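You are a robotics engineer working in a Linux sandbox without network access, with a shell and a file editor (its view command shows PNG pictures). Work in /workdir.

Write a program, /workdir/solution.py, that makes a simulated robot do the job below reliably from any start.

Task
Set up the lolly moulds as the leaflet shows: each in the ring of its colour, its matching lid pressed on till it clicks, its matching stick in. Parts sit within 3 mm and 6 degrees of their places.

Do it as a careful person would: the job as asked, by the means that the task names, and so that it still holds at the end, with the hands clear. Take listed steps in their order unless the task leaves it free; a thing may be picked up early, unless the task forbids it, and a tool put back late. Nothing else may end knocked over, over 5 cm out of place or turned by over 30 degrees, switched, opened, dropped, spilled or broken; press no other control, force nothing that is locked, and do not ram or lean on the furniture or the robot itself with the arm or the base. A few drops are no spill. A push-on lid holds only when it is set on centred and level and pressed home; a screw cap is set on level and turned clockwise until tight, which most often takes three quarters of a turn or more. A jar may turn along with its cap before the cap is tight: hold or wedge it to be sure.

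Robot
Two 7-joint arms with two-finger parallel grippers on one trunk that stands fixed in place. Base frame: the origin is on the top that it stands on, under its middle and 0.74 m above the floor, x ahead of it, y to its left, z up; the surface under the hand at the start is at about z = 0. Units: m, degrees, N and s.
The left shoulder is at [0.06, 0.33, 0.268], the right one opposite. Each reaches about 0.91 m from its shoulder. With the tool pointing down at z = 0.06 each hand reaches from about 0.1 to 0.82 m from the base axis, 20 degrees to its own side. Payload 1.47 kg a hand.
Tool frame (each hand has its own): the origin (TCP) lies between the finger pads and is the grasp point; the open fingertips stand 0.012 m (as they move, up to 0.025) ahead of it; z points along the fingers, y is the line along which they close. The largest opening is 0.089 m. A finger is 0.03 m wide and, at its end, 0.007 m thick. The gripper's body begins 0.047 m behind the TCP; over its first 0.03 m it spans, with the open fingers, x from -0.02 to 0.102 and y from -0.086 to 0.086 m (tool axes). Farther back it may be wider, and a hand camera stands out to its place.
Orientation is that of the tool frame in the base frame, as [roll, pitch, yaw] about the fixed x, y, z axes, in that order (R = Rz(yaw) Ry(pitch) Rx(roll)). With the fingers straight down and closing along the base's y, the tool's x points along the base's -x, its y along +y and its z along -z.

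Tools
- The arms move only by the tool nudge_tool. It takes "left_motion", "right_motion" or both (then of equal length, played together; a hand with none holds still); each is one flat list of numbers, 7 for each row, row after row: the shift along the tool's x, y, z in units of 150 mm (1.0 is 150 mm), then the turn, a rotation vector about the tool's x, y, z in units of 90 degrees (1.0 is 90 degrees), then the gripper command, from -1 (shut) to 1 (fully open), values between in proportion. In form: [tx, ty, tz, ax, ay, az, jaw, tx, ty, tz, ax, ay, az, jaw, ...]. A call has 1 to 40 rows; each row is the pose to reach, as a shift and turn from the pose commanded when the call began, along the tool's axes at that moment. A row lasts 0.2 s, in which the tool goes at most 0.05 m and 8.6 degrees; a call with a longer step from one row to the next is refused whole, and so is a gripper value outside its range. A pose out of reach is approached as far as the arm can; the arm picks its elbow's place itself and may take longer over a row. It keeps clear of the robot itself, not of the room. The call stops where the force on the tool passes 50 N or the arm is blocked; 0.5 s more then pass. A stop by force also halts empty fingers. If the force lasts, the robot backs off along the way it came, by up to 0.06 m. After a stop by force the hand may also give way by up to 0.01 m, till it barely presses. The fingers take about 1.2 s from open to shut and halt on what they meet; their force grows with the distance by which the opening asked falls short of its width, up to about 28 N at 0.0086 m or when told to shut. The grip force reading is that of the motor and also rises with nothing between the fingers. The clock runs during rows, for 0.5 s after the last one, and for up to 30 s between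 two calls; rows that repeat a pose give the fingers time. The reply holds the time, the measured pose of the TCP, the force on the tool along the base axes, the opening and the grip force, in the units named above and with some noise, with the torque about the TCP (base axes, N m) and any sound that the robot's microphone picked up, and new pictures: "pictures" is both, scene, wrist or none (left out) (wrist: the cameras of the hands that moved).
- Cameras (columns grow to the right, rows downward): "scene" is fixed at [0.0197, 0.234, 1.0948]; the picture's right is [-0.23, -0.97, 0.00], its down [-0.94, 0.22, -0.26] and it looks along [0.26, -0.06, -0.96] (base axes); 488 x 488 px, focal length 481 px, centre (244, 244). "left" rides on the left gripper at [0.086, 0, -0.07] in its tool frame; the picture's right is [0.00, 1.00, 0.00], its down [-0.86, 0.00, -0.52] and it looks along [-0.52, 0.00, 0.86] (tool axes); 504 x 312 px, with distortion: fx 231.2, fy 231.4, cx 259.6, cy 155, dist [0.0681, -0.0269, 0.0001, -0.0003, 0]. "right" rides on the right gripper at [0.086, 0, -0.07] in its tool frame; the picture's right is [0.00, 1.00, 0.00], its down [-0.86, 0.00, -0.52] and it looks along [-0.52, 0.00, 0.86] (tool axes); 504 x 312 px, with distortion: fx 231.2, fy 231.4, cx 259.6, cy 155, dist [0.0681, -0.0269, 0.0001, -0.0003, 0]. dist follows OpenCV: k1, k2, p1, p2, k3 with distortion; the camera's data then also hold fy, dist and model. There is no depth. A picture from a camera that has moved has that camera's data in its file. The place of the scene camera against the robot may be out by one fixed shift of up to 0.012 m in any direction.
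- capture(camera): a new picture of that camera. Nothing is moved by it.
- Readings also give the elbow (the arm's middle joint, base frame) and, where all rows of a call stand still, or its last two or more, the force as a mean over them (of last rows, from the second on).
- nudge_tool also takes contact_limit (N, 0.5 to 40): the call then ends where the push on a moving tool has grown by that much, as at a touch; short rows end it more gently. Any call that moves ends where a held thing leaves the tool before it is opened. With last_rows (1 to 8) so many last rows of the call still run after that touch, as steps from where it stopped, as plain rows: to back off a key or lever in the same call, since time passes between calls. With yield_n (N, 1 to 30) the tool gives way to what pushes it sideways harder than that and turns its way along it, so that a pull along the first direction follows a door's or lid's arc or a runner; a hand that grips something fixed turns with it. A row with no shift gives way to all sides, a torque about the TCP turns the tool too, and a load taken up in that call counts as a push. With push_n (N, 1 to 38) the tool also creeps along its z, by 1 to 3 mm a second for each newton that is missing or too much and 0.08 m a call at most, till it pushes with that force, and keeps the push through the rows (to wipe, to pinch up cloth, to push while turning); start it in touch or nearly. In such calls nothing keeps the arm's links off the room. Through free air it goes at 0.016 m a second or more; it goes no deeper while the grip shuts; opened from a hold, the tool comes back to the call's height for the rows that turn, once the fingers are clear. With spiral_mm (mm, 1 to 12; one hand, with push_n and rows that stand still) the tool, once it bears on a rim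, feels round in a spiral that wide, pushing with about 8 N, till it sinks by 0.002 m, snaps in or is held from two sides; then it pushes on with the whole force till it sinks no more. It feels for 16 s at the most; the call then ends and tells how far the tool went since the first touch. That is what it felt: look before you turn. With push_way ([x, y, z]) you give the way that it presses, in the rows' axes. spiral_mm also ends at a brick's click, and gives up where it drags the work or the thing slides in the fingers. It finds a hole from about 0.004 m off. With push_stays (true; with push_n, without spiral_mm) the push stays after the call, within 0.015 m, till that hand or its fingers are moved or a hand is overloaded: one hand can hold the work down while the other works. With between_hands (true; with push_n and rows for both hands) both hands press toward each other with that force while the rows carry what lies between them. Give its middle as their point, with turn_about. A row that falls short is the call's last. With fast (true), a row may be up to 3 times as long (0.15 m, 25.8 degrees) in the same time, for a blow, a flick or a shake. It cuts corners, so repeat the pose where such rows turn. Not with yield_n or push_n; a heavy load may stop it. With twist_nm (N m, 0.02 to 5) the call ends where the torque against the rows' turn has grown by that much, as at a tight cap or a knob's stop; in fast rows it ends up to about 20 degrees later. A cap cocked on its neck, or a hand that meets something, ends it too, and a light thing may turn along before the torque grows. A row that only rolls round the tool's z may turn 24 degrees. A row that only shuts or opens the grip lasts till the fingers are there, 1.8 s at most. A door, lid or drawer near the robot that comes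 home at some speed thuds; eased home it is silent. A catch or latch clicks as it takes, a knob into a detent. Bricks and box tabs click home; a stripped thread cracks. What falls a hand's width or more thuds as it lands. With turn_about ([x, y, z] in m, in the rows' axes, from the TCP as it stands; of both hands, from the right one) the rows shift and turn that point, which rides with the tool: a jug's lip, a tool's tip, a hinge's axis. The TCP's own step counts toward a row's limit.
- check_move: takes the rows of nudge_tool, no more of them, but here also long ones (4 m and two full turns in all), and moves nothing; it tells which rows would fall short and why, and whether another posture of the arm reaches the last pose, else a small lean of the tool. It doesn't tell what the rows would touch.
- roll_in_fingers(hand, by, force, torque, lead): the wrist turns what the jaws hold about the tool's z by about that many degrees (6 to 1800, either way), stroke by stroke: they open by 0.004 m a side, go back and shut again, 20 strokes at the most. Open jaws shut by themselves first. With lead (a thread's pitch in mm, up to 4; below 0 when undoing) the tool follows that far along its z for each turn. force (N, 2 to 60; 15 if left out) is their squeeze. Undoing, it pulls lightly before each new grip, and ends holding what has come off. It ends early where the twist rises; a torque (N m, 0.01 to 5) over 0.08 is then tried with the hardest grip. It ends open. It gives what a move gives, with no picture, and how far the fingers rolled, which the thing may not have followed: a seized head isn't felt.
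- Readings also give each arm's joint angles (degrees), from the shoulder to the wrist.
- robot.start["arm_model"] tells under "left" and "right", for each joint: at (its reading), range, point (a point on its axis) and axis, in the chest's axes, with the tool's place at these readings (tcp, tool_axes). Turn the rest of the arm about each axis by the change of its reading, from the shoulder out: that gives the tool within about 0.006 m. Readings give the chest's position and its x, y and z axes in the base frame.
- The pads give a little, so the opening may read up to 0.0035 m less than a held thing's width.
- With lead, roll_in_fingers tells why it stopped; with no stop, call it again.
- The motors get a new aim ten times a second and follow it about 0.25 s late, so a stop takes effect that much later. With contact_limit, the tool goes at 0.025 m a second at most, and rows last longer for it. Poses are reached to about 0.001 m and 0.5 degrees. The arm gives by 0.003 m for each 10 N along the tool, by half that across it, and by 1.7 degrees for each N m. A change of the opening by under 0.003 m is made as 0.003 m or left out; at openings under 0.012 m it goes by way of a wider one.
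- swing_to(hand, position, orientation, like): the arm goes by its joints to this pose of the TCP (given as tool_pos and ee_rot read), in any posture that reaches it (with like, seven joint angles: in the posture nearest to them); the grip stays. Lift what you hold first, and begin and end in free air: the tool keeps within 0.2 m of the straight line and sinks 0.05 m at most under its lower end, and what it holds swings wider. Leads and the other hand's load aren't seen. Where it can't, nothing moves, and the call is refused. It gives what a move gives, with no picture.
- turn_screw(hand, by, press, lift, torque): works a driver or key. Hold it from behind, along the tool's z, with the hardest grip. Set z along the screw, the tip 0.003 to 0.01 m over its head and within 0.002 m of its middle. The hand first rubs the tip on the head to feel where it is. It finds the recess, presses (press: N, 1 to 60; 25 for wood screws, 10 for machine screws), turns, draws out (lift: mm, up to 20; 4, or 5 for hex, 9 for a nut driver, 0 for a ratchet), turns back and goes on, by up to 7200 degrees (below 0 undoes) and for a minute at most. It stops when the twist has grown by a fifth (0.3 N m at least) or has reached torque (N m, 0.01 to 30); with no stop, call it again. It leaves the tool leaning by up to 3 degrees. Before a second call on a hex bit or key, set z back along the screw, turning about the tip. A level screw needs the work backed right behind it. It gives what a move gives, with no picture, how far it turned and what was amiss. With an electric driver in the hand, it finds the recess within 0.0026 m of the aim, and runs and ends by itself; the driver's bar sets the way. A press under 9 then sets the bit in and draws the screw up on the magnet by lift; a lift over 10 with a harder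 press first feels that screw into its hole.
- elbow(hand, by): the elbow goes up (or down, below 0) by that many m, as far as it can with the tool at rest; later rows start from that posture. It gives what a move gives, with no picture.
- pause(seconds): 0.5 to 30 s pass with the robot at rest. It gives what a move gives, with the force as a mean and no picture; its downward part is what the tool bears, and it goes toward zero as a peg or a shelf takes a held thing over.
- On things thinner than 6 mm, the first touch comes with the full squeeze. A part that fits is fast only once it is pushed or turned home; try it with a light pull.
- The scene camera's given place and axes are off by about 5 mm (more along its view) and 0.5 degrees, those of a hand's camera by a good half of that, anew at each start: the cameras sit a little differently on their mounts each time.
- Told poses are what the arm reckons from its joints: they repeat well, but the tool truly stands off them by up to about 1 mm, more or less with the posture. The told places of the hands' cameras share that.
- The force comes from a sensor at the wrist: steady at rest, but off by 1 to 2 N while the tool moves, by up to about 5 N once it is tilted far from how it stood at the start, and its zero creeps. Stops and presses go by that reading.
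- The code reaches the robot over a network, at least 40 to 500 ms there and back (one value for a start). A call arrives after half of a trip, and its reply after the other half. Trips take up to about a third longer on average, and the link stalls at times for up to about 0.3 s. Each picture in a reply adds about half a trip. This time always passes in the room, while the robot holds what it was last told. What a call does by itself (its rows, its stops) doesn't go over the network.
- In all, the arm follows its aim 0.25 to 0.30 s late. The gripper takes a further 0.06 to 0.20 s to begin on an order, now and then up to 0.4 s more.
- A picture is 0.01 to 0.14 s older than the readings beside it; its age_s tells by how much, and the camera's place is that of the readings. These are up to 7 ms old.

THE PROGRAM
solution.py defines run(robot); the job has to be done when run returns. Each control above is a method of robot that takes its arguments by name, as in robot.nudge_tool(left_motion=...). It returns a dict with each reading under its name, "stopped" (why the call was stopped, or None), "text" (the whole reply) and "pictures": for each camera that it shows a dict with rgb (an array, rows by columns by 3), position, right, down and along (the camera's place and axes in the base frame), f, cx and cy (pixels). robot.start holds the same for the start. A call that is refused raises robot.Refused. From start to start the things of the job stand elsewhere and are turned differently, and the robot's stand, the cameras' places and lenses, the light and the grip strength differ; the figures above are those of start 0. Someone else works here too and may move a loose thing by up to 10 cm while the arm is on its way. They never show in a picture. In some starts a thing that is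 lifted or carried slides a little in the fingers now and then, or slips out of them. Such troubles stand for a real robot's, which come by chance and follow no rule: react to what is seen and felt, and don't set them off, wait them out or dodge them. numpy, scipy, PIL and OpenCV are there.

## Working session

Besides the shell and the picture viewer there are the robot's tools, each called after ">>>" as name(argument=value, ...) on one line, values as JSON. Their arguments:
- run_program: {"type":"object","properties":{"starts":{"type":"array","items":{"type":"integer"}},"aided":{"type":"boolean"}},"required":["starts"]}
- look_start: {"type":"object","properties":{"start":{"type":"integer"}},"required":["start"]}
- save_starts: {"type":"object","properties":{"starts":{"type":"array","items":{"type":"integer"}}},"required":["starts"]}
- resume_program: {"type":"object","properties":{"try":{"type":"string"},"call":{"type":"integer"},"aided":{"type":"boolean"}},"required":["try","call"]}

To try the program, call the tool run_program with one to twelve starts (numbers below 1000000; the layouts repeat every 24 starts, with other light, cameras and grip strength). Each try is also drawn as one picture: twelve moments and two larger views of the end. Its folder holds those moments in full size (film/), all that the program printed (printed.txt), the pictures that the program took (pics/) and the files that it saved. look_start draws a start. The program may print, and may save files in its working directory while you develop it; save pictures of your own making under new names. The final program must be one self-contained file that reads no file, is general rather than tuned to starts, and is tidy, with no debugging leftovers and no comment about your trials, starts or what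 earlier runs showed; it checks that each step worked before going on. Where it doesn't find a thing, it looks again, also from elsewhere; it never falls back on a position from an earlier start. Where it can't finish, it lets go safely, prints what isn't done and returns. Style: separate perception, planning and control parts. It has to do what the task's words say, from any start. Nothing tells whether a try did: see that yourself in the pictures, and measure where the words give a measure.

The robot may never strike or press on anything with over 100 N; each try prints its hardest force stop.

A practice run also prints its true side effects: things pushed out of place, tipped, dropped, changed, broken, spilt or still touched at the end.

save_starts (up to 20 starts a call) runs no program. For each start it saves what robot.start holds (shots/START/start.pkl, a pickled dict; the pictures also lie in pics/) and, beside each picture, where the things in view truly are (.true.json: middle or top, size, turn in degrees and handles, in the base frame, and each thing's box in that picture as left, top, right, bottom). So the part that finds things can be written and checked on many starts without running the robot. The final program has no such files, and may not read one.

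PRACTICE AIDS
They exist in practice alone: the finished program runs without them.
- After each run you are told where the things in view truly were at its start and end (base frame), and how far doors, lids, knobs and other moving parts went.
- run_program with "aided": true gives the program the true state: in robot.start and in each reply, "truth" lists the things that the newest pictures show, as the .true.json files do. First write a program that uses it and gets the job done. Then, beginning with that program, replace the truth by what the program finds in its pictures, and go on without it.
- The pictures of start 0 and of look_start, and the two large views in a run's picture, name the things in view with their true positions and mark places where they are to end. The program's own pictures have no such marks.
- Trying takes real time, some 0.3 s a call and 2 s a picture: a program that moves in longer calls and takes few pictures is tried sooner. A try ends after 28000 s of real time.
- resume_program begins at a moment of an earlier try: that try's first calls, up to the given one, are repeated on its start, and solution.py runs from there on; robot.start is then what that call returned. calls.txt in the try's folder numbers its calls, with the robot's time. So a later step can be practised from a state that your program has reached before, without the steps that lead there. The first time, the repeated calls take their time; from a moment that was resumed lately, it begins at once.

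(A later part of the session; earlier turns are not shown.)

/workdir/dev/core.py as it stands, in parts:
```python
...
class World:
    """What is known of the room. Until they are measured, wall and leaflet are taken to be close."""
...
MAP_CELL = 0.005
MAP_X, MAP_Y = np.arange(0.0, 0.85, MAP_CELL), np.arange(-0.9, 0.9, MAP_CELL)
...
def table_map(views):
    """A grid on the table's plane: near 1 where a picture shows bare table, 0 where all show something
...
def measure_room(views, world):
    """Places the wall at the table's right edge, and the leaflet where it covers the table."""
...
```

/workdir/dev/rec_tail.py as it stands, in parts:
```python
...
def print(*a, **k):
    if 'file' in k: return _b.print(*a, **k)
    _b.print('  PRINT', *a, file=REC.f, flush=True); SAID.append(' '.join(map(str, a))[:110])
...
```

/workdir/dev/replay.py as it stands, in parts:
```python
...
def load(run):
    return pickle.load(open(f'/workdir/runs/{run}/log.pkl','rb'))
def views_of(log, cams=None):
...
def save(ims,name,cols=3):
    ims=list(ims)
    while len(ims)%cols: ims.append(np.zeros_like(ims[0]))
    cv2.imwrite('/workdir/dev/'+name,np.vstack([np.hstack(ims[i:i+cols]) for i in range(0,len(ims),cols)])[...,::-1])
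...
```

```bash
cd /workdir && sed -n 330,650p src/20_perception.py; cat dev/rec_tail.py
```

```text
        return body, 0.0
    body = body.placed(body.foot + target - body.middle, body.axis)
    sight = hidden == 0
    for _ in range(3):
        moments = cv2.moments(view.silhouette(body) & sight, True)
        if not 0.4 < blob.sum() / (moments["m00"] + 1) < 2.0:
            return body, 0.0
        now = view.at_height(np.array([moments["m10"], moments["m01"]]) / moments["m00"], height)
        if now is None:
            return body, 0.0
        body = body.placed(body.foot + target - now, body.axis)
    shown = (view.silhouette(body) > 0) & sight
    in_sight = view.shows(view.project(np.vstack(body.rims(12))), hidden).mean()
    return body, (shown & blob).sum() / (shown | blob).sum() * min(1.0, 0.4 + 0.75 * in_sight)


def resting(name, colour):
    """The thing as it stands before the job, somewhere on the table, as far as it can be seen."""
    return Body(SHOWN_AT_FIRST[name], colour, REST_HEIGHT[name] * UP)


def colour_share(view, body, world):
    """The share of the body's silhouette that has its colour, or None if it is mostly out of sight."""
    if not view.frames(body) or world.leaflet_gap(view.position, body.middle) < 0.015:
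        return None
    hidden = view.hidden_for(body, world)
    if view.shows(view.project(np.vstack(body.rims(12))), hidden).mean() < 0.7:
        return None
    shown = (view.silhouette(body) > 0) & (hidden == 0)
    return (view.strengths[body.colour][shown] > COLOUR_LIMITS[body.colour][2][0]).mean() if shown.sum() > 60 else None


def on_table(view, point, world):
    """Whether something seen there can be a thing on the table. What shows against the leaflet may be a drawing."""
    x, y, z = point
    behind = view.position + (point - view.position) * view.position[2] / max(view.position[2] - z, 0.02)
    return -0.25 < x < 0.78 and abs(y) < 0.9 and -0.01 < z < 0.15 and world.leaflet_gap(view.position, behind) > 0


def wood_share(view, stick):
    """How much of what is seen round a stick's collar has the colour of the holder."""
    collar = stick.rims(16)[0][:16]
    pixels = view.project(1.4 * collar - 0.4 * collar.mean(0))
    return (view.sample(view.strengths["orange"], pixels) > 0.15).mean()


def find(views, models, world):
    """Of some upright things of one colour, the one that the pictures bear out best, at its place; or None."""
    colour, sightings = models[0].colour, []
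    for index, view in enumerate(views):
        hidden = hidden_by_kin(view, colour, world)
        for level in COLOUR_LIMITS[colour][2]:
            for (blob, middle), model in product(blobs(view, colour, hidden, level), models):
                body, overlap = match_blob(view, blob, middle, model, hidden)
                if (overlap > 0.55 and on_table(view, body.middle, world)
                        and (body.shape is not STICK_HEAD or wood_share(view, body) > 0.25)):
                    sightings.append((overlap, index, body))
    best, most = None, 0.2
    for own, _, body in sightings:
        evidence = 0.01 * own
        for index, view in enumerate(views):
            overlaps = [overlap for overlap, where, same in sightings if where == index
                        and same.shape is body.shape and np.linalg.norm(same.foot - body.foot) < 0.015]
            if overlaps:
                evidence += max(overlaps) - 0.55
            else:
                share = colour_share(view, body, world)
                evidence -= 0.12 if share is not None and share < 0.3 else 0.0
        if evidence > most:
            best, most = body, evidence
    return best


def stand_rings(sighted):
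    """Snaps six sighted rings to the stand's grid; None if they do not form it."""
    if any(ring is None for ring in sighted):
        return None
    frame = row_frame([ring.foot for ring in sighted])
    local = (np.array([ring.foot for ring in sighted]) - frame.position) @ frame.axes
    grid = np.column_stack([np.round(local[:, 0] / RING_PITCH) * RING_PITCH,
                            np.sign(local[:, 1]) * RING_PITCH / 2, np.full(len(local), STAND_SIZE[2])])
    if np.abs(grid - local).max() > 0.012 or len(set(map(tuple, grid))) < len(sighted):
        return None
    return [ring.placed(frame.position + frame.axes @ spot) for ring, spot in zip(sighted, grid)]


def take_stock(views, world):
    """Looks in the pictures for all that is missing and stands upright."""
    if not world.rings():
        world.put(*stand_rings([find(views, [resting("ring", colour)], world) for colour in COLOURS]) or ())
    for colour in COLOURS:
        models = [resting(name, colour) for name in WHOLE if (name, colour) not in world.bodies]
        while models and (body := find(views, models, world)):
            models = [model for model in models if model.shape is not body.shape]
            world.put(body)
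            log('found', body.key, (body.foot * 1000).round(), len(views))  # DEV


def review(view, world, held):
    """Brings the places of the loose parts up to date with a picture; True if one is seen to have moved."""
    parts = [part for part in world.loose() if part.key != held]
    for part in parts:
        share = colour_share(view, part, world)
        if share is not None and share < 0.55:
            log('gone', part.key, (part.foot * 1000).round(), round(share, 2))  # DEV
            world.lose(part)
    take_stock([view], world)
    return any(np.linalg.norm(world.bodies.get(part.key, part).foot - part.foot) > 0.008 for part in parts)


def sits(views, part, world):
    """Whether the pictures show a part at its seat; None if too little of it would be in sight to tell."""
    part = part.shown_as(SHOWN_SEATED[part.name])
    fit = refine(views, [part], 0.05 * ON_TABLE, world, (4, 2))
    log('placed', part.key, ((fit.bodies[0].foot - part.foot) * 1000).round(1), round(fit.support, 2), fit.in_sight)  # DEV
    if fit.in_sight < 15:
        return None
    return bool(fit.support > 0.5 and np.linalg.norm(fit.bodies[0].foot - part.foot) < 0.003)


def fit_held(view, part, grip_height, world):
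    """How a part sits in the tool frame: as before, unless it is clearly seen to have slid or swung."""
    tool = view.tool
    expected = part.shown_as(SHOWN_HELD[part.name]).carried(tool)
    freedoms, pivot = (IN_FINGERS.reshape(-1, 3) @ tool.axes.T).reshape(-1, 6), expected.at(grip_height + 0.005)
    fit = refine([view], [expected], freedoms, world, (12, 8, 5, 3, 2), pivot)
    seen = fit.bodies[0].shown_as(part.shape).carried(tool.inverse())
    slid = (np.abs(seen.foot - part.foot) > LEAST_SLIDE).any()
    log('load', part.key, ((seen.foot - part.foot) * 1000).round(1), np.degrees(seen.axis - part.axis).round(1), round(fit.support, 2), fit.in_sight, 'SLID' * bool(slid))  # DEV
    return seen if slid and fit.support > 0.6 else part


def crossings(views, patches, world):
    """The points over the table where the sight lines to patches in two pictures meet."""
    lines = [(view, view.rays(middle)[0]) for view, found in zip(views, patches) for _, middle in found]
    points = []
    for (one, ray), (another, other_ray) in combinations(lines, 2):
        if one is not another and angle_between(ray, other_ray) > 0.15:
            far = np.linalg.lstsq(np.column_stack([ray, -other_ray]), another.position - one.position, rcond=None)[0]
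            near, other_near = one.position + far[0] * ray, another.position + far[1] * other_ray
            point = (near + other_near) / 2
            borne = point[2] < 0.06 or any(box_distance(point, box) < 0.08 for box in world.furniture())
            if (np.linalg.norm(near - other_near) < 0.02 and borne
                    and (on_table(one, point, world) or on_table(another, point, world))
                    and all(np.linalg.norm(point - known) > 0.025 for known in points)):
                points.append(point)
    return points


def probes(views, patches, body, world):
    """Sight lines through the patches near a body and through a band round them.

    Gives their origins, their ways and weights that add up to 1 inside the patches and to -1 outside.
    """
    origins, ways, signs = [np.zeros((0, 3))], [np.zeros((0, 3))], []
    for view, found in zip(views, patches):
        mask = np.zeros_like(view.hidden)
        for blob, middle in found:
            if np.linalg.norm(np.cross(body.middle - view.position, view.rays(middle)[0])) < 0.055:
                mask |= blob
        if mask.any():
            away = cv2.distanceTransform(1 - mask, cv2.DIST_L2, 3)
            for sign, area in ((1, mask), (-1, (away > 1) & (away < 7) & (view.hidden_for(body, world) == 0))):
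                pixels = np.argwhere(area)[:, ::-1]
                pixels = pixels[np.random.default_rng(0).permutation(len(pixels))[:130]]
                if len(pixels):
                    origins.append(np.tile(view.position, (len(pixels), 1)))
                    ways.append(view.rays(pixels))
                    signs += [sign] * len(pixels)
    signs = np.array(signs)
    return np.vstack(origins), np.vstack(ways), signs / np.where(signs > 0, (signs > 0).sum(), (signs < 0).sum())


def pierced(shape, feet, axes, origins, ways):
    """For each pose of a shape, which of some lines pass through it."""
    slope = axes @ ways.T + 1e-9
    start = axes @ origins.T - (feet * axes).sum(1)[:, None]
    along = (origins * ways).sum(1) - feet @ ways.T
    square = (origins ** 2).sum(1) - 2 * feet @ origins.T + (feet ** 2).sum(1)[:, None]
    nearest = start + slope * (start * slope - along) / np.maximum(1 - slope ** 2, 1e-9)
    inside = np.zeros(slope.shape, bool)
    for piece in shape.pieces:
        heights, radii = np.array(piece).T
        height = np.clip(nearest, heights[0], heights[-1])
        far = (height - start) / slope
        inside |= square + far * (2 * along + far) - height ** 2 < np.interp(height, heights, radii) ** 2
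    return inside


def fit_anyhow(body, origins, ways, weights):
    """The pose near the body's middle that fills the patches best, by ever finer random trials, with its score."""
    random, half = np.random.default_rng(0), body.height / 2
    middles = body.middle + 0.006 * random.normal(size=(1200, 3))
    axes = unit(random.normal(size=(1200, 3)))
    if body.name == "stick":
        middles -= 0.018 * axes
    for spread in 0.7 ** np.arange(9):
        scores = pierced(body.shape, middles - half * axes, axes, origins, ways) @ weights
        best = np.argsort(-scores)[:30]
        fitted, score = body.placed(middles[best[0]] - half * axes[best[0]], axes[best[0]]), scores[best[0]]
        steps = spread * random.normal(size=(2, 420, 3)) * (np.arange(420) >= 30)[:, None]
        middles, axes = np.tile(middles[best], (14, 1)) + 0.005 * steps[0], unit(np.tile(axes[best], (14, 1)) + 0.25 * steps[1])
    return fitted, score


def facing(views, lid):
    """A lid's outline is alike from both sides; the place of its dark hole tells which side is up."""
    turned = lid.placed(lid.at(0.014), -lid.axis)
    upright, flipped = (lid, turned) if lid.axis[2] > 0 else (turned, lid)
    holes = np.array([upright.at(lid.height), flipped.at(0.012)])
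    shades = [view.sample(view.rgb, view.project(holes)).sum(-1).ravel()
              for view in views if view.faces(holes).all() and view.shows(view.project(holes)).all()]
    log('neck', np.round(shades).tolist())  # DEV
    if abs(lid.axis[2]) < 0.5 or not shades:
        return lid
    return (upright, flipped)[np.median(shades, 0).argmin()]


def at_rest(body):
    """The body set exactly on the table, and exactly on end, where it nearly is so."""
    if abs(body.axis[2]) > np.cos(0.12 if body.lowest < 0.006 else 0.06):
        axis = np.sign(body.axis[2]) * UP
        body = body.placed(body.middle - body.height / 2 * axis, axis)
    return body.placed(body.foot - body.lowest * UP, body.axis) if body.lowest < 0.004 else body


def find_anyhow(views, key, world):
    """A part in whatever pose it has come to rest, from pictures taken at several places; or None."""
    name, colour = key
    upright = find(views, [resting(name, colour)], world)
    if upright is not None:
        fit = refine(views, [upright], ON_TABLE, world)
        log('upright', key, (fit.bodies[0].foot * 1000).round(), round(fit.support, 2), fit.in_sight)  # DEV
        if fit.support > 0.8:
            return fit.bodies[0]
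    model, best, most = Body(WHOLE[name], colour, np.zeros(3)), None, 0.0
    for level in COLOUR_LIMITS[colour][2]:
        patches = [blobs(view, colour, hidden_by_kin(view, colour, world), level) for view in views]
        for point in crossings(views, patches, world)[:6]:
            body = model.placed(point - model.middle)
            body, score = fit_anyhow(body, *probes(views, patches, body, world))
            fit = refine(views, [body], ANYHOW, world, (4, 3, 2, 2))
            log('anyhow', key, level, (body.middle * 1000).round(), round(np.degrees(body.tilt)), round(score, 2), round(fit.support, 2), fit.in_sight)  # DEV
            if (score > 0.6 and fit.support > 0.5 and fit.in_sight > 60 and score + fit.support > most
                    and any(on_table(view, body.middle, world) for view in views)):
                best, most = fit.bodies[0], score + fit.support
    if best is not None:
        best = at_rest(facing(views, best) if name == "lid" else best)
        log('fallen', key, (best.middle * 1000).round(1), best.axis.round(2), round(np.degrees(best.tilt)))  # DEV
    return best


def find_stand(views, world):
    """Moves the stand to where the colours of its rings, moulds and lids show best, up to a hand's length away."""
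    middle = world.stand_middle()
    steps, yaws = np.arange(-0.12, 0.121, 0.008), np.radians(np.arange(-36, 37, 6))
    trials = np.array([(x, y, 0, 0, 0, yaw) for x, y, yaw in product(steps, steps, yaws)])
    scores = np.zeros(len(trials))
    for colour in COLOURS:
        top = world.bodies[next((name, colour) for name in ("lid", "mould", "ring")
                                if name == "ring" or (name, colour) in world.seated)]
        centre = top.at(top.shape.pieces[0][-1][0])
        points = centre + 0.85 * (top.rims(8)[0][-8:] - centre) - middle
        points = points @ about(2, trials[:, 5]).transpose(0, 2, 1) + middle + trials[:, None, :3]
        for view in views:
            pixels = view.project(points)
            strengths = view.sample(cv2.blur(view.strengths[colour], (5, 5)), pixels)
            scores += (np.minimum(strengths, 0.4) * view.shows(pixels)).mean(1)
    fit = refine(views, twisted(world.stand(), trials[scores.argmax()], middle), TURNING_ON_TABLE, world, (10, 5, 2))
    log('stand search', (trials[scores.argmax()] * 1000).round(), round(fit.support, 2), fit.in_sight)  # DEV
    if fit.support > 0.6:
        world.put(*fit.bodies)


def table_map(views):
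    """A grid on the table's plane: near 1 where a picture shows bare table, 0 where all show something
    else, and NaN out of sight. The table has a warmer tint than the wall, the floor and the leaflet.
    """
    grid = np.stack(np.meshgrid(MAP_X, MAP_Y, 0.0, indexing="ij"), -1)[:, :, 0]
    cells = np.full(grid.shape[:2], np.nan)
    for view in views:
        pixels = view.project(grid)
        rgb = view.sample(cv2.GaussianBlur(view.rgb, (0, 0), 1.5), pixels)
        warmth = (rgb[..., 0] + rgb[..., 1] - 2 * rgb[..., 2]) / (rgb.sum(-1) + 1)
        in_sight = view.shows(pixels) & view.faces(grid)
        warmth = cv2.morphologyEx(np.where(in_sight & (warmth < 0.2), warmth, -1), cv2.MORPH_OPEN, np.ones((5, 5)))
        middle = warmth[np.ix_((MAP_X > 0.15) & (MAP_X < 0.5), np.abs(MAP_Y) < 0.42)]
        if (middle > -1).sum() > 500:
            bare = np.clip(1 + (warmth - np.percentile(middle[middle > -1], 65)) / 0.045, 0, 1)
            cells = np.fmax(cells, np.where(in_sight, bare, np.nan))
    return cells


def measure_room(views, world):
    """Places the wall at the table's right edge, and the leaflet where it covers the table."""
    cells = table_map(views)
    table = (cells[(MAP_X > 0.1) & (MAP_X < 0.7)] > 0.5).sum(0) > 15
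    world.wall = MAP_Y[~table & (MAP_Y < -0.3)].max(initial=MAP_Y[0])
    along = np.linspace(-1, 1, 21) * (LEAFLET_WIDTH / 2 - 0.005)
    inside = [(depth, y) for depth in (0.005, 0.015) for y in along]
    inside += [(depth, y) for depth in (0.07, 0.1, 0.13) for y in along[4:-4]]
    outside = [(depth, y) for depth in (-0.005, -0.015) for y in along]
    outside += [(depth, side * (LEAFLET_WIDTH / 2 + 0.012)) for depth in (0.0, 0.01, 0.02) for side in (1, -1)]
    best = 0.4
    for yaw in np.radians(np.arange(-20, 21, 2)):
        kernel = np.zeros((121, 121), np.float32)
        for points, sign in ((outside, 1), (inside, -1)):
            spots = np.round(np.array(points) @ about(2, yaw)[:2, :2].T / MAP_CELL).astype(int) + 60
            np.add.at(kernel, tuple(spots.T), sign / len(points))
        scores = cv2.filter2D(np.nan_to_num(cells, nan=0.5), -1, kernel) * ((MAP_X > 0.35) & (MAP_X < 0.68))[:, None]
        if scores.max() > best:
            best = scores.max()
            row, column = np.unravel_index(scores.argmax(), scores.shape)
            frame = Pose(np.array([MAP_X[row], MAP_Y[column], 0.0]), about(2, yaw))
            likely = MAP_Y[(scores > best - 0.04).any(0)] - MAP_Y[column]
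            world.leaflet = frame.shifted(frame.axes[:, 1] * (likely[0] + likely[-1]) / 2)
            world.leaflet_width = LEAFLET_WIDTH + likely[-1] - likely[0]
    log('room', round(world.wall, 3), world.leaflet.position.round(3), round(np.degrees(np.arcsin(world.leaflet.axes[1, 0]))), round(float(best), 2), round(world.leaflet_width, 3))  # DEV


# ---- development recorder ----
import pickle as _pickle, traceback as _tb, time as _time
_run = run
class _Rec:
    def __init__(s, r):
        s._r = r; s.start = r.start; s.Refused = r.Refused; s.log = [('start', {}, r.start)]
        s.f = open('calls.log', 'w'); s.n = 0; s.t = _time.process_time()
    def __getattr__(s, name):
        def call(**k):
            s.n += 1; cpu = _time.process_time() - s.t
            hand = k.get('hand') or k.get('camera') or ('left' if 'left_motion' in k else 'right')
            o = {a: (b if 'motion' not in a else len(b) // 7) for a, b in k.items() if a not in ('hand', 'like', 'orientation', 'position')}
            try:
                r = getattr(s._r, name)(**k)
            except s.Refused as e:
                s.log.append((name, k, 'REFUSED ' + str(e))); print(s.n, 'REFUSED', name, e, file=s.f, flush=True); s.t = _time.process_time(); raise
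            s.log.append((name, k, r))
            ex = {a: b for a, b in r.items() if not a.startswith(('left_', 'right_', 'chest', 'time', 'text', 'pictures', 'truth', 'stopped', 'taken', 'head pan')) and 'allow' not in a}
            dq = ''
            if 'like' in k and not r['stopped']:
                d = np.abs(np.array(k['like']) - r[hand + '_joint angles']).max()
                if d > 3: dq = ' LIKE-OFF %s %s' % (np.round(k['like']), r[hand + '_joint angles'])
            st = (r.get('stopped') or '').replace('the force on the tool changed by as much as was asked', 'TOUCH').split('; the commanded')[0]
            print(s.n, r.get('time'), 'cpu%.1f' % cpu, name[:5], hand, o, r.get(hand + '_tool_pos'), r.get(hand + '_gripper_width'), r.get(hand + '_ft_force'), st, ex or '', dq, file=s.f, flush=True)
            if (st and 'TOUCH' not in st) or any(a != 'heard' or b != 'snap' for a, b in ex.items() if 'so far' not in a and 'first touch' not in a): print('  NOTE call', s.n, r.get('time'), st, ex, file=s.f)
            s.t = _time.process_time()
            return r
        return call
def log(*words):
    print('     ', *words, file=REC.f, flush=True)
import builtins as _b
def print(*a, **k):
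    if 'file' in k: return _b.print(*a, **k)
    _b.print('  PRINT', *a, file=REC.f, flush=True); SAID.append(' '.join(map(str, a))[:110])
SAID = []
def run(robot):
    global REC
    REC = r = _Rec(robot)
    try:
        _run(r)
    except Exception:
        print(_tb.format_exc(), file=r.f); print('CRASH', _tb.format_exc()[-100:])
    finally:
        _b.print(len(SAID), 'lines; last:', SAID[-1] if SAID else '')
        _pickle.dump(r.log, open('log.pkl', 'wb'))


DROP = 0.0
_seat = Job.seat
def _drop_seat(self):
    m = self.motion; part = m.load.part
    if not hasattr(self, 'rng'):
        self.rng = np.random.default_rng(int(self.control.robot.start['pictures']['left']['rgb'].sum()) + SEED); self.dropped = set()
    if part.key not in self.dropped and m.load.grasp.seats:
        self.dropped.add(part.key)
        if self.rng.random() < DROP:
            st = self.planner.placings(m.hand, part, m.load.grasp, wrist_family(m.posture()), self.world.seat(part))
            share = self.rng.uniform(-0.35, 1.0)
            if st and share > 0:
                q = m.posture() + share * (st[0].posture - m.posture())
                if m.space().gaps(q[None])[0] > 0: m.travel(q)
            self.control.grip(m.hand, m.load.grasp.width + 0.008); self.control.grip(m.hand, 0.0)
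            raise Setback('TESTDROP %s' % m.tool().position.round(3))
    return _seat(self)
Job.seat = _drop_seat
SEED = 0
```

View /workdir/start0/pics/000_scene.png

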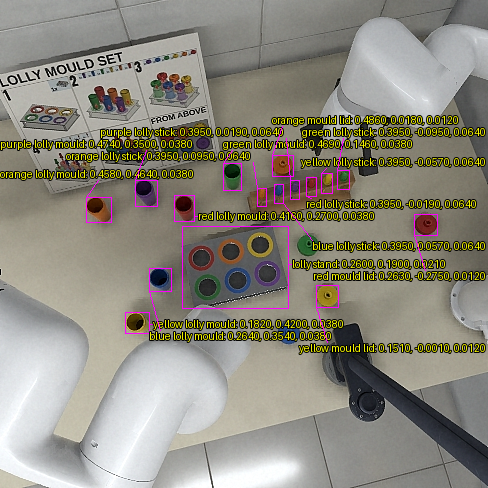

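```bash
cd /workdir && ls runs | tr '\n' ' '; ls dev; cat dev/replay.py dev/cases.py dev/ed.py dev/sum.sh dev/sum2.sh dev/pics.py
```

```text
003_start0 004_start0 005_start0 005_start1 005_start23 006_start0 007_start0 008_start0 009_start0 010_start24 011_start0 012_start0 012_start1 013_start10 013_start11 013_start12 013_start13 013_start2 013_start3 013_start4 013_start5 013_start6 013_start7 013_start8 013_start9 014_start11 014_start2 014_start4 014_start8 015_start2 016_start14 016_start15 016_start16 016_start17 016_start18 016_start19 016_start20 016_start21 016_start22 016_start23 016_start4 016_start8 017_start10 017_start11 017_start12 017_start13 017_start16 017_start21 017_start23 017_start3 017_start4 017_start5 017_start6 017_start9 018_start0 018_start1 018_start13 018_start16 018_start17 018_start19 018_start20 018_start22 018_start23 018_start4 018_start5 018_start7 019_start0 020_start0 020_start1 021_start24 021_start30 021_start33 021_start34 021_start39 021_start41 021_start43 021_start44 a.png
cache
cam.py
caps.py
cases.pkl
cases.py
choose.txt
core.py
ed.py
g.png
gather.py
grid.py
kin0.py
layouts.pkl
layouts.py
m0.png
m1.png
m2.png
m3.png
meas.py
mont.py
moves
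o.png
pics.py
probe_tail.py
rec_tail.py
replay.py
s0.png
selfdata.pkl
sum.sh
sum2.sh
t1.py
t_body.py
t_case.py
t_choose.py
t_fallen.py
t_find.py
t_flip.py
t_gone.py
t_held.py
t_held2.py
t_kin.py
t_map.py
t_other.py
t_plan.py
t_probe.py
t_probe2.py
t_probe3.py
t_probe4.py
t_self.py
t_self2.py
t_self3.py
t_self4.py
t_self5.py
t_self6.py
t_self7.py
t_slides.py
t_survey.py
t_swings.py
t_tilts.py
t_walk.py
t_wild.py
t_wood.py
truth.py
x003.npy
import pickle, sys, numpy as np, cv2
sys.path.insert(0,'/workdir/dev')
from core import *
import core
def load(run):
    return pickle.load(open(f'/workdir/runs/{run}/log.pkl','rb'))
def views_of(log, cams=None):
    start=log[0][2]
    arms={h:Arm(h,start['arm_model'][h],start['chest position']) for h in HANDS}
    cams=cams or {h:Camera(start['pictures'][h]) for h in HANDS}
    rd=dict(start); out=[]
    for n,(name,k,r) in enumerate(log):
        if isinstance(r,str) or n==0: continue
        rd={**rd,**r}
        for h in HANDS:
            if h in r.get('pictures',{}):
                o=HANDS[1-HANDS.index(h)]
                sp=lambda h: arms[h].spheres(np.radians(rd[h+'_joint angles']),rd[h+'_gripper_width'])
                tool=Pose(np.array(rd[h+'_tool_pos']),Rotation.from_euler('xyz',rd[h+'_ee_rot'],degrees=True).as_matrix())
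                v=View(r['pictures'][h],cams[h],tool,rd[h+'_gripper_width'],np.vstack([sp(h)[:np.sum(arms[h].links<5)],sp(o),MAST]))
                v.hand=h; v.call=n; v.raw=r['pictures'][h]['rgb']; v.truth=r.get('truth'); out.append(v)
    return out,cams
PAL={'red':(255,0,0),'orange':(255,140,0),'yellow':(255,255,0),'green':(0,220,0),'blue':(0,80,255),'purple':(200,0,255)}
def maskimg(v):
    im=(np.clip(v.rgb,0,255).mean(2,keepdims=True).repeat(3,2)*0.5).astype(np.uint8)
    for c,m in v.strengths.items():
        lv=COLOUR_LIMITS[c][2]
        for k,l in enumerate(lv): im[m>l]=(np.array(PAL[c])*(k+2)/(len(lv)+1)).astype(np.uint8)
    im[v.hidden>0]=im[v.hidden>0]//2+np.array([0,50,50],np.uint8)
    return im
def draw(v,bodies,scale=1,col=(255,255,255),im=None):
    if im is None: im=cv2.resize(v.raw,None,fx=scale,fy=scale,interpolation=cv2.INTER_CUBIC)
    for b in bodies:
        if b is None or not v.faces(b.middle): continue
        for p in v.project(outline(v,b)[0]):
            x,y=np.round((p+0.5)*scale-0.5).astype(int)
            if 0<=x<im.shape[1] and 0<=y<im.shape[0]: im[y,x]=col
    return im
def save(ims,name,cols=3):
    ims=list(ims)
    while len(ims)%cols: ims.append(np.zeros_like(ims[0]))
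    cv2.imwrite('/workdir/dev/'+name,np.vstack([np.hstack(ims[i:i+cols]) for i in range(0,len(ims),cols)])[...,::-1])
import re
def calibrated_views(run):
    """Views with the camera mounts that the run itself found."""
    log=load(run); txt=open(f'/workdir/runs/{run}/calls.log').read()
    cams={h:Camera(log[0][2]['pictures'][h]) for h in HANDS}
    for m in re.finditer(r"captu (left|right) [^\n]*\n\s+calib True \d+ \S+ \[([^\]]*)\] \[([^\]]*)\]",txt):
        c=cams[m[1]]; c.shift=np.array(m[2].split(),float)/1000; c.twist=np.radians(np.array(m[3].split(),float)); c.calibrated=True
    return views_of(log,cams)[0],log,txt
def true_body(v,name,colour):
    for t in v.truth or []:
        w=t['name'].split()
        if w[0]==colour and w[-1]==name:
            b=Body(WHOLE[name],colour,np.zeros(3)); return b.placed(np.array(t['centre'])-b.height/2*UP),t
    return None,None
from layouts import *
import copy
def arr(s): return np.array(s.split(),float)
def restore(w):
    for b in w.bodies.values(): b.shape=next(x for x in (RING,MOULD,LID,STICK,STICK_HEAD,MOULD_TOP) if x==b.shape)
    for k,v in World().__dict__.items(): w.__dict__.setdefault(k,v)
    return w
def stuck(run):
    """Worlds at the moments when no plan was found."""
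    txt=open(f'/workdir/runs/{run}/calls.log').read()
    if 'out of reach for now' not in txt: return
    w,st=survey_world(run); seen=[]
    for l in txt.split('\n'):
        m=re.match(r"\s+(\w+|==) \('(\w+)', '(\w+)'\) \[([^\]]*)\] ?(.*)",l)
        if not m: continue
        key=m[2],m[3]
        if m[1]=='placed' and float(m[5].split()[0])>0.5 and w.can_seat(key): w.put_seated(resting(*key))
        elif m[1]=='found' and key[0]!='ring' or m[1]=='upright' and float(m[5].split()[0])>0.8: w.put(resting(*key).placed(arr(m[4])/1000))
        elif m[1]=='fallen':
            ax=unit(arr(re.search(r'\[([^\]]*)\]',m[5])[1])); b=Body(WHOLE[key[0]],key[1],np.zeros(3)); w.put(b.placed(arr(m[4])/1000-b.height/2*ax,ax))
        elif m[1]=='==' and m[5]=='None' and (key,m[4]) not in seen:
            seen.append((key,m[4])); yield restore(copy.deepcopy(w)),st,key
def all_cases():
    f='/workdir/dev/cases.pkl'; C=pickle.load(open(f,'rb')) if os.path.exists(f) else {}
    for d in sorted(glob.glob('/workdir/runs/*_start*/calls.log')):
        run=d.split('/')[-2]
        if int(run[:3])>=16 and run not in C: C[run]=list(stuck(run))
    pickle.dump(C,open(f,'wb'))
    return [(run,restore(w),st,key) for run in C for w,st,key in C[run]]
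def planner(w,st): return Planner(w,{h:Arm(h,st['arm_model'][h],st['chest position']) for h in HANDS},lambda h:PARK)
def sketch(w,part,title,size=330,scale=1100):
    im=np.full((size,size,3),235,np.uint8); c=part.middle
    px=lambda P:np.round(np.column_stack([size/2-(P[:,1]-c[1])*scale,size/2-(P[:,0]-c[0])*scale])).astype(np.int32)
    g=np.stack(np.meshgrid(c[0]+(size/2-np.arange(size))/scale,c[1]+(size/2-np.arange(size))/scale,0.0,indexing='ij'),-1)[:,:,0]
    im[(w.leaflet_distance(g)<0)|(g[...,1]<w.wall)]=170
    for y,r in ((.33,.063),(-.33,.063)): im[np.hypot(g[...,0]-.06,g[...,1]-y)<r]=150
    im[np.hypot(g[...,0],g[...,1])<.052]=90
    for b in w.furniture(): cv2.polylines(im,[cv2.convexHull(px(box_corners(b)))],True,(90,60,20))
    for b in [x for x in w.bodies.values() if x.shape is not RING]+[part]:
        for r in b.rims(): cv2.fillConvexPoly(im,cv2.convexHull(px(r)),PAL[b.colour]); cv2.polylines(im,[cv2.convexHull(px(r))],True,(0,0,0))
    cv2.putText(im,title,(3,12),0,0.42,(0,0,0)); im[-1]=0; im[:,-1]=0
    return im
if __name__=='__main__':
    C=all_cases()
    save([sketch(w,w.bodies[k],f'{i} {run[:3]}_{run[9:]} {k[1]} {k[0]} z{w.bodies[k].middle[2]*1000:.0f} t{np.degrees(w.bodies[k].tilt):.0f}',270,900) for i,(run,w,st,k) in enumerate(C) if len(sys.argv)<2 or i>=int(sys.argv[1])],'a.png',5)
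def sub(p,*pairs):
    p='/workdir/src/'+{'m':'10_model','v':'20_perception','p':'30_planning','c':'40_control','o':'45_motion','j':'50_job'}[p]+'.py'
    s=open(p).read()
    for pair in pairs:
        if len(pair)==2:
            a,b=pair; assert a in s,(p,a); s=s.replace(a,b)
        else:
            a,e,b=pair; i=s.index(a); j=s.index(e,i+1) if e else len(s); s=s[:i]+b+s[j:]
    open(p,'w').write(s)
#!/bin/bash
# summary of the runs whose number is given
for d in $(ls -d /workdir/runs/$1_start* | sort -t t -k3 -n); do echo "## $(basename $d)"; grep -E "PRINT|NOTE|REFUSED|gone|no route|fallen|neck|SLID|Traceback" $d/calls.log | cut -c1-${2:-170} | head -${3:-25}; done
#!/bin/bash
for d in $(ls -d /workdir/runs/$1_start${4:-*} | sort -t t -k3 -n); do echo "## $(basename $d)"; grep -E "PRINT|no route|fallen|special \(|Traceback" $d/calls.log | sed -e "s/^ *//; s/PRINT //; s/[(),']//g; s/  */ /g; s/\[ /[/g; s/; the commanded.*//; s/special/sp/" | awk '/^fallen/{f=$0;next} {if(f)print f; f=""; print}' | uniq | cut -c1-${2:-90} | head -${3:-40}; done
from replay import *
run=sys.argv[1]; log=load(run); ims=[]
for n in map(int,sys.argv[2:]):
    while not (isinstance(log[n][2],dict) and log[n][2].get('pictures')): n+=1
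    im=np.ascontiguousarray(list(log[n][2]['pictures'].values())[-1]['rgb']); cv2.putText(im,str(n),(3,14),0,0.5,(255,0,255),1); ims.append(im)
save(ims,'a.png',min(3,len(ims)) if len(ims)!=4 else 2)
```

```bash
cd /workdir/dev && cat layouts.py t_map.py; cat > t_far.py <<'E'
from replay import *
import glob
seen={}
ims=[]
for d in sorted(glob.glob('/workdir/runs/0[12]*_start*/log.pkl'),reverse=True):
    run=d.split('/')[-2]; s=int(run.split('start')[1])
    if s%24 in seen or int(run[:3])<13 or run[:3] in('019','020'): continue
    log=load(run)
    n=[i for i,l in enumerate(log) if l[0]=='capture'][5]
    V,c=views_of(log[:n+1])
    cells=table_map(V); w=World(); measure_room(V,w)
    prof=((cells[:,(MAP_Y>w.wall+0.02)]>0.5).sum(1))
    seenp=(~np.isnan(cells[:,(MAP_Y>w.wall+0.02)])).sum(1)
    far=MAP_X[(prof<=15)&(MAP_X>0.6)].min(initial=9)
    seen[s%24]=1; print(run,round(w.wall,3),w.leaflet.position.round(2),far,prof[140:170:2])
    im=(np.nan_to_num(cells,nan=0.3)*255).astype(np.uint8)[::-1,::-1]; im=np.ascontiguousarray(np.dstack([im]*3)); cv2.putText(im,str(s),(3,160),0,0.5,(255,0,0)); im[int(170-0.79/MAP_CELL)]=(255,0,0); ims.append(im)
save(ims,'a.png',4)
E
python3 t_far.py
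```

```text
from replay import *
import glob,os,re
def survey_world(run):
    """World after the survey, cached."""
    f=f'/workdir/dev/cache/{run}.pkl'
    if os.path.exists(f):
        w,st=pickle.load(open(f,'rb'))
        for b in w.bodies.values(): b.shape=next(x for x in (RING,MOULD,LID,STICK,STICK_HEAD) if x==b.shape)
        return w,st
    log=load(run); txt=open(f'/workdir/runs/{run}/calls.log').read()
    last=int(re.findall(r'^(\d+) ',txt[:txt.index('== (')],re.M)[-1])
    vs,c=views_of(log[:last+1]); w=World(); measure_room(vs[:6],w); take_stock(vs,w)
    for h in HANDS: calibrate(c[h],[v for v in vs if v.hand==h],w)
    take_stock(vs,w)
    st={k:v for k,v in log[0][2].items() if k!='pictures'}
    os.makedirs('/workdir/dev/cache',exist_ok=True); pickle.dump((w,st),open(f,'wb')); return w,st
def latest():
    d={}
    for r in sorted(glob.glob('/workdir/runs/*_start*/calls.log')):
        run=r.split('/')[-2]
        if int(run[:3])>=12 and os.path.exists(r.replace('calls.log','log.pkl')) and '== (' in open(r).read(): d.setdefault(int(run.split('start')[1])%24,run)
    return d
from replay import *
core.log=print
ims=[]
for run in sys.argv[1:]:
    vs,c=views_of(load(run)); vs=vs[:6]; w=World(); measure_room(vs,w)
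    im=np.repeat((np.nan_to_num(table_map(vs),nan=0.2)[...,None]*250).astype(np.uint8),3,2)
    p=[(w.leaflet.position+w.leaflet.axes[:,1]*s*0.21)[:2] for s in (1,-1)]
    p=[(int((q[1]+0.9)/0.005),int(q[0]/0.005)) for q in p]
    cv2.line(im,p[0],p[1],(255,0,0),1); im[:,int((w.wall+0.9)/0.005)]=(0,0,255)
    ims.append(im[::-1,::-1])
save(ims,'a.png',3)
021_start44 -0.56 [0.57 0.22 0.  ] 0.79 [159 162 156 150 149 150 147  64  21  15   7   0   0   0   0]
021_start43 -0.655 [0.48 0.22 0.  ] 0.77 [157 153 148 142 137 134 105   8   7   8   8   9  14  14   6]
021_start41 -0.565 [0.54 0.29 0.  ] 0.775 [150 146 141 139 134 129 112  24   0   0   0   0   0   0   0]
021_start39 -0.665 [0.56 0.13 0.  ] 0.78 [162 157 151 146 152 157 152 102   6   0   0   0   0   0   0]
021_start34 -0.465 [0.49 0.46 0.  ] 0.775 [158 152 146 139 128 119 111  74   0   0   0   0   0   0   0]
021_start33 -0.85 [0.52 0.03 0.  ] 0.775 [170 161 149 142 137 130 120  37   0   0   0   0   0   0   0]
021_start30 -0.66 [0.55 0.16 0.  ] 0.78 [159 156 151 145 141 155 151  70   6   0   0   0   0   0   0]
021_start24 -0.46 [0.55 0.35 0.  ] 0.77 [152 145 138 132 126 116 103  11   8   5   0   0   0   0   0]
018_start7 -0.465 [0.56 0.35 0.  ] 0.775 [152 145 138 134 128 122  87  49   0   0   0   0   0   0   0]
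018_start5 -0.505 [0.46 0.36 0.  ] 0.77 [132 131 125 114 110 107  28   0   0   0   6  10  10   9  13]
018_start4 -0.76 [0.55 0.01 0.  ] 0.775 [164 159 145 139 137 135  94  88   0   0   0   0   0   0   0]
018_start23 -0.815 [0.48 0.13 0.  ] 0.725 [165 164  91   0   0   0   0   0   0   0   0   0   0   5  15]
018_start22 -0.51 [0.53 0.44 0.  ] 0.775 [153 141 133 126 117 110  68  37   0   0   0   0   0   0   0]
018_start16 -0.86 [ 0.51 -0.04  0.  ] 0.775 [171 160 154 149 142 136  90  41   0   0   0   0   6   9   9]
018_start13 -0.675 [0.55 0.24 0.  ] 0.795 [160 156 150 144 146 145 143 140 126  18  16  16  15  13  11]
018_start1 -0.65 [0.53 0.22 0.  ] 0.765 [146 143 138 134 129 125  48   0   0   0   0   0   0   0   0]
017_start3 -0.555 [0.53 0.31 0.  ] 0.765 [126 126 121 116 113 109  55   0   0   0   0   0   0   0   0]
017_start21 -0.565 [0.52 0.34 0.  ] 0.78 [141 139 133 125 120 113 111  56   6   0   0   0   0   0   0]
017_start12 -0.56 [0.53 0.36 0.  ] 0.785 [143 138 133 141 140 138 132  52  37   0   0   0   0   0   0]
017_start11 -0.76 [0.55 0.11 0.  ] 0.78 [161 156 153 164 161 158 153  58   0   0   0   0   0   0   0]
016_start8 -0.765 [0.56 0.13 0.  ] 0.78 [162 156 151 147 143 156 150  79   0   0   0   0   0   0   0]
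016_start18 -0.51 [0.5  0.47 0.  ] 0.78 [142 140 136 131 125 118 112  45   0   0   0   0   0   0   5]
016_start14 -0.475 [0.51 0.39 0.  ] 0.78 [163 149 137 131 127 119 113  52   0   0   0   0   0   0   5]
015_start2 -0.665 [0.53 0.25 0.  ] 0.775 [153 154 150 146 142 138 117  25   0   0   0   0   0   0   5]
```

View /workdir/dev/a.png

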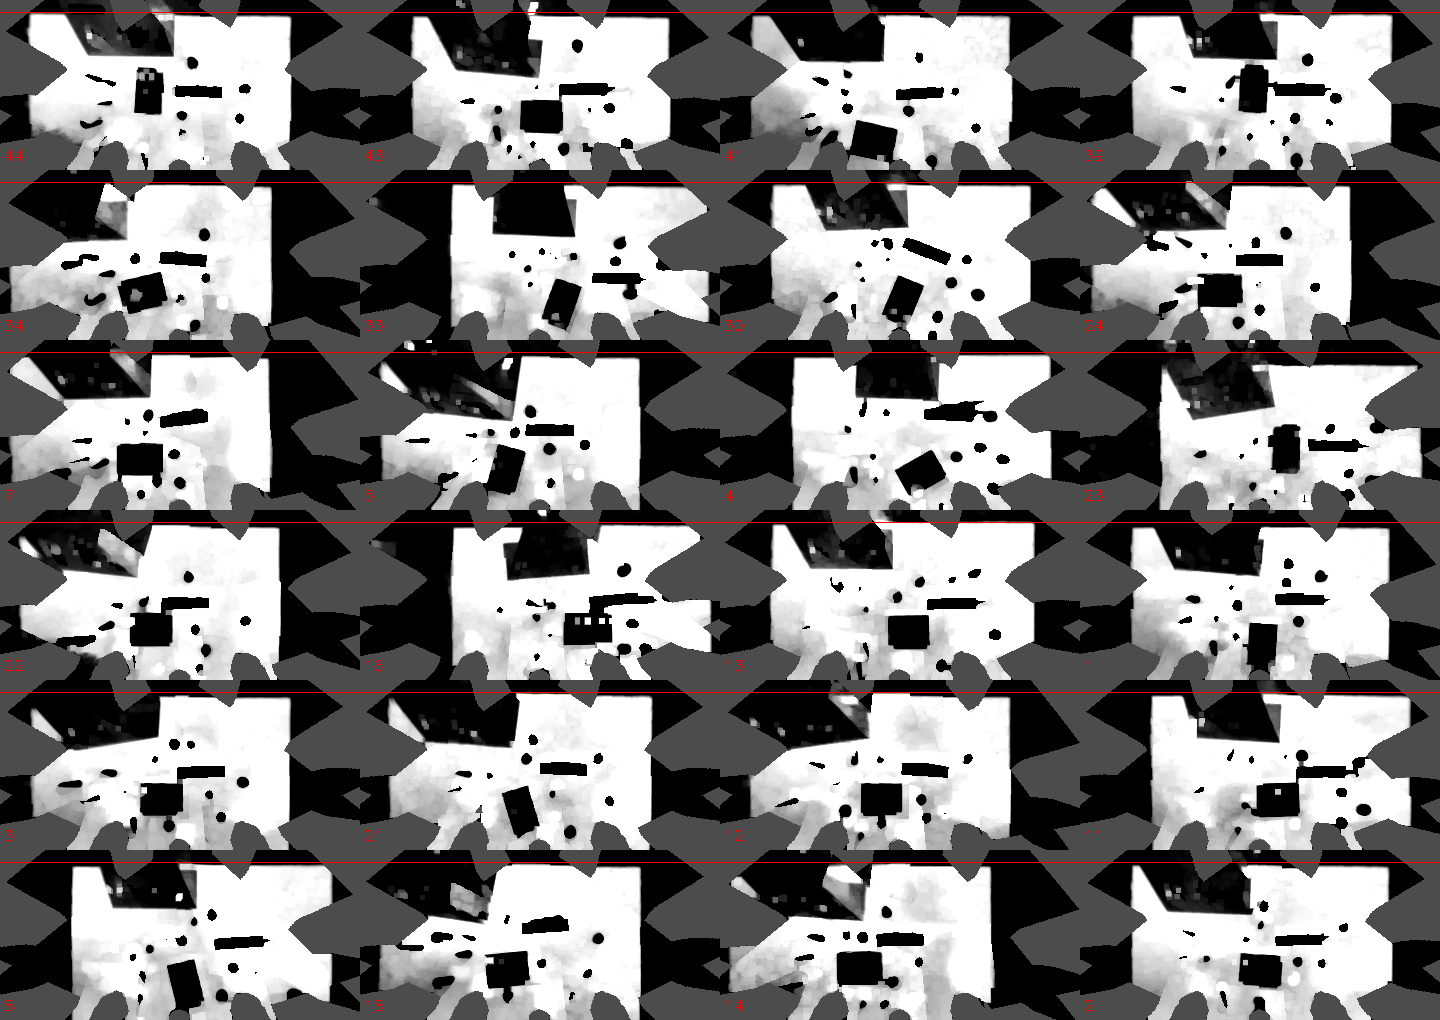

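```bash
cd /workdir && grep -l "NOTE" runs/021*/calls.log; grep -B1 -h "NOTE" runs/021*/calls.log | grep -E "^[0-9]+ " | grep -i -E "force on|blocked" | cut -c1-200 | head -24
```

```text
runs/021_start24/calls.log
runs/021_start30/calls.log
runs/021_start33/calls.log
runs/021_start34/calls.log
runs/021_start39/calls.log
runs/021_start41/calls.log
runs/021_start43/calls.log
runs/021_start44/calls.log
675 1133.7 cpu0.0 swing right {} [0.6878, -0.1437, 0.2034] 0.0277 [0.4, -0.1, -2.3] stopped (right hand): the force on the tool passed its limit at 68 N (the readings are from after the stop) {'stops 
677 1137.3 cpu0.5 swing right {} [0.6945, -0.1497, 0.1925] 0.0277 [-0.1, 0.4, -0.3] stopped (right hand): the force on the tool passed its limit at 62 N (the readings are from after the stop) {'stops 
679 1141.4 cpu1.1 swing right {} [0.6924, -0.1245, 0.1885] 0.0277 [0.1, -0.3, -1.6] stopped (right hand): the force on the tool passed its limit at 64 N (the readings are from after the stop) {'stops 
681 1146.6 cpu2.0 swing right {} [0.7123, -0.1576, 0.1779] 0.0277 [0.2, -2.2, -3.1] stopped (right hand): the force on the tool passed its limit at 51 N (the readings are from after the stop) {'stops 
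684 1153.1 cpu0.0 swing right {} [0.7334, -0.1798, 0.1586] 0.0266 [-7.5, -0.2, 2.7] stopped (right hand): the force on the tool passed its limit at 78 N (the readings are from after the stop) {'stops 
686 1158.3 cpu2.0 swing right {} [0.7283, -0.1676, 0.1628] 0.0238 [-0.6, 1.5, -0.2] stopped (right hand): the force on the tool passed its limit at 64 N (the readings are from after the stop) {'stops 
749 1255.7 cpu0.0 swing right {} [0.6905, -0.1449, 0.227] 0.0277 [-0.5, -0.1, 2.1] stopped (right hand): the force on the tool passed its limit at 72 N (the readings are from after the stop) {'stops s
757 1269.1 cpu0.0 swing right {} [0.7375, -0.324, 0.3925] 0.0241 [-8.4, -2.8, 1.1] stopped (right hand): the force on the tool passed its limit at 143 N (the readings are from after the stop) {'stops 
763 1280.1 cpu0.0 swing right {} [0.7334, -0.0577, 0.3509] 0.0245 [-0.2, -0.3, 0.6] stopped (right hand): the force on the tool passed its limit at 112 N (the readings are from after the stop) {'stops
765 1285.1 cpu2.2 swing right {} [0.7339, -0.0557, 0.3486] 0.0245 [-1.1, 0.9, 1.4] stopped (right hand): the force on the tool passed its limit at 68 N (the readings are from after the stop) {'stops s
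767 1290.1 cpu2.3 swing right {} [0.7386, -0.0661, 0.3364] 0.0245 [-0.6, -0.1, 0.1] stopped (right hand): the force on the tool passed its limit at 58 N (the readings are from after the stop) {'stops 
769 1295.2 cpu2.2 swing right {} [0.7382, -0.0681, 0.3316] 0.0245 [0.1, 0.7, 0.6] stopped (right hand): the force on the tool passed its limit at 72 N (the readings are from after the stop) {'stops so
771 1306.0 cpu7.8 swing right {} [0.7453, -0.084, 0.2956] 0.0245 [0.0, -0.6, -0.5] stopped (right hand): the force on the tool passed its limit at 50 N (the readings are from after the stop) {'stops s
773 1309.3 cpu0.5 swing right {} [0.7484, -0.0879, 0.3023] 0.0173 [-1.9, 0.3, 0.0] stopped (right hand): the force on the tool passed its limit at 79 N (the readings are from after the stop) {'stops s
777 1315.3 cpu0.0 swing right {} [0.747, -0.0784, 0.3455] 0.0155 [-11.1, -3.0, -0.2] stopped (right hand): the force on the tool passed its limit at 70 N (the readings are from after the stop) {'stops
779 1320.7 cpu2.1 swing right {} [0.7493, -0.0878, 0.3348] 0.014 [-0.4, 0.2, 0.5] stopped (right hand): the force on the tool passed its limit at 69 N (the readings are from after the stop) {'stops so
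781 1325.8 cpu2.2 swing right {} [0.7463, -0.0931, 0.3292] 0.014 [-0.2, -0.1, -0.1] stopped (right hand): the force on the tool passed its limit at 64 N (the readings are from after the stop) {'stops 
783 1330.9 cpu2.1 swing right {} [0.7408, -0.1009, 0.3057] 0.014 [-0.5, 0.1, -7.4] stopped (right hand): the force on the tool passed its limit at 72 N (the readings are from after the stop) {'stops s
785 1342.7 cpu8.7 swing right {} [0.7505, -0.1094, 0.2542] 0.0137 [-3.2, -1.0, 1.8] stopped (right hand): the force on the tool passed its limit at 50 N (the readings are from after the stop) {'stops 
1249 2265.0 cpu0.0 nudge right {'right_motion': 1} [0.2465, -0.2398, 0.1654] 0.0128 [-0.7, -1.0, 0.7] stopped in row 1 (right hand): the arm was blocked (arm near the robot's body) {'stops so far': 1}
```

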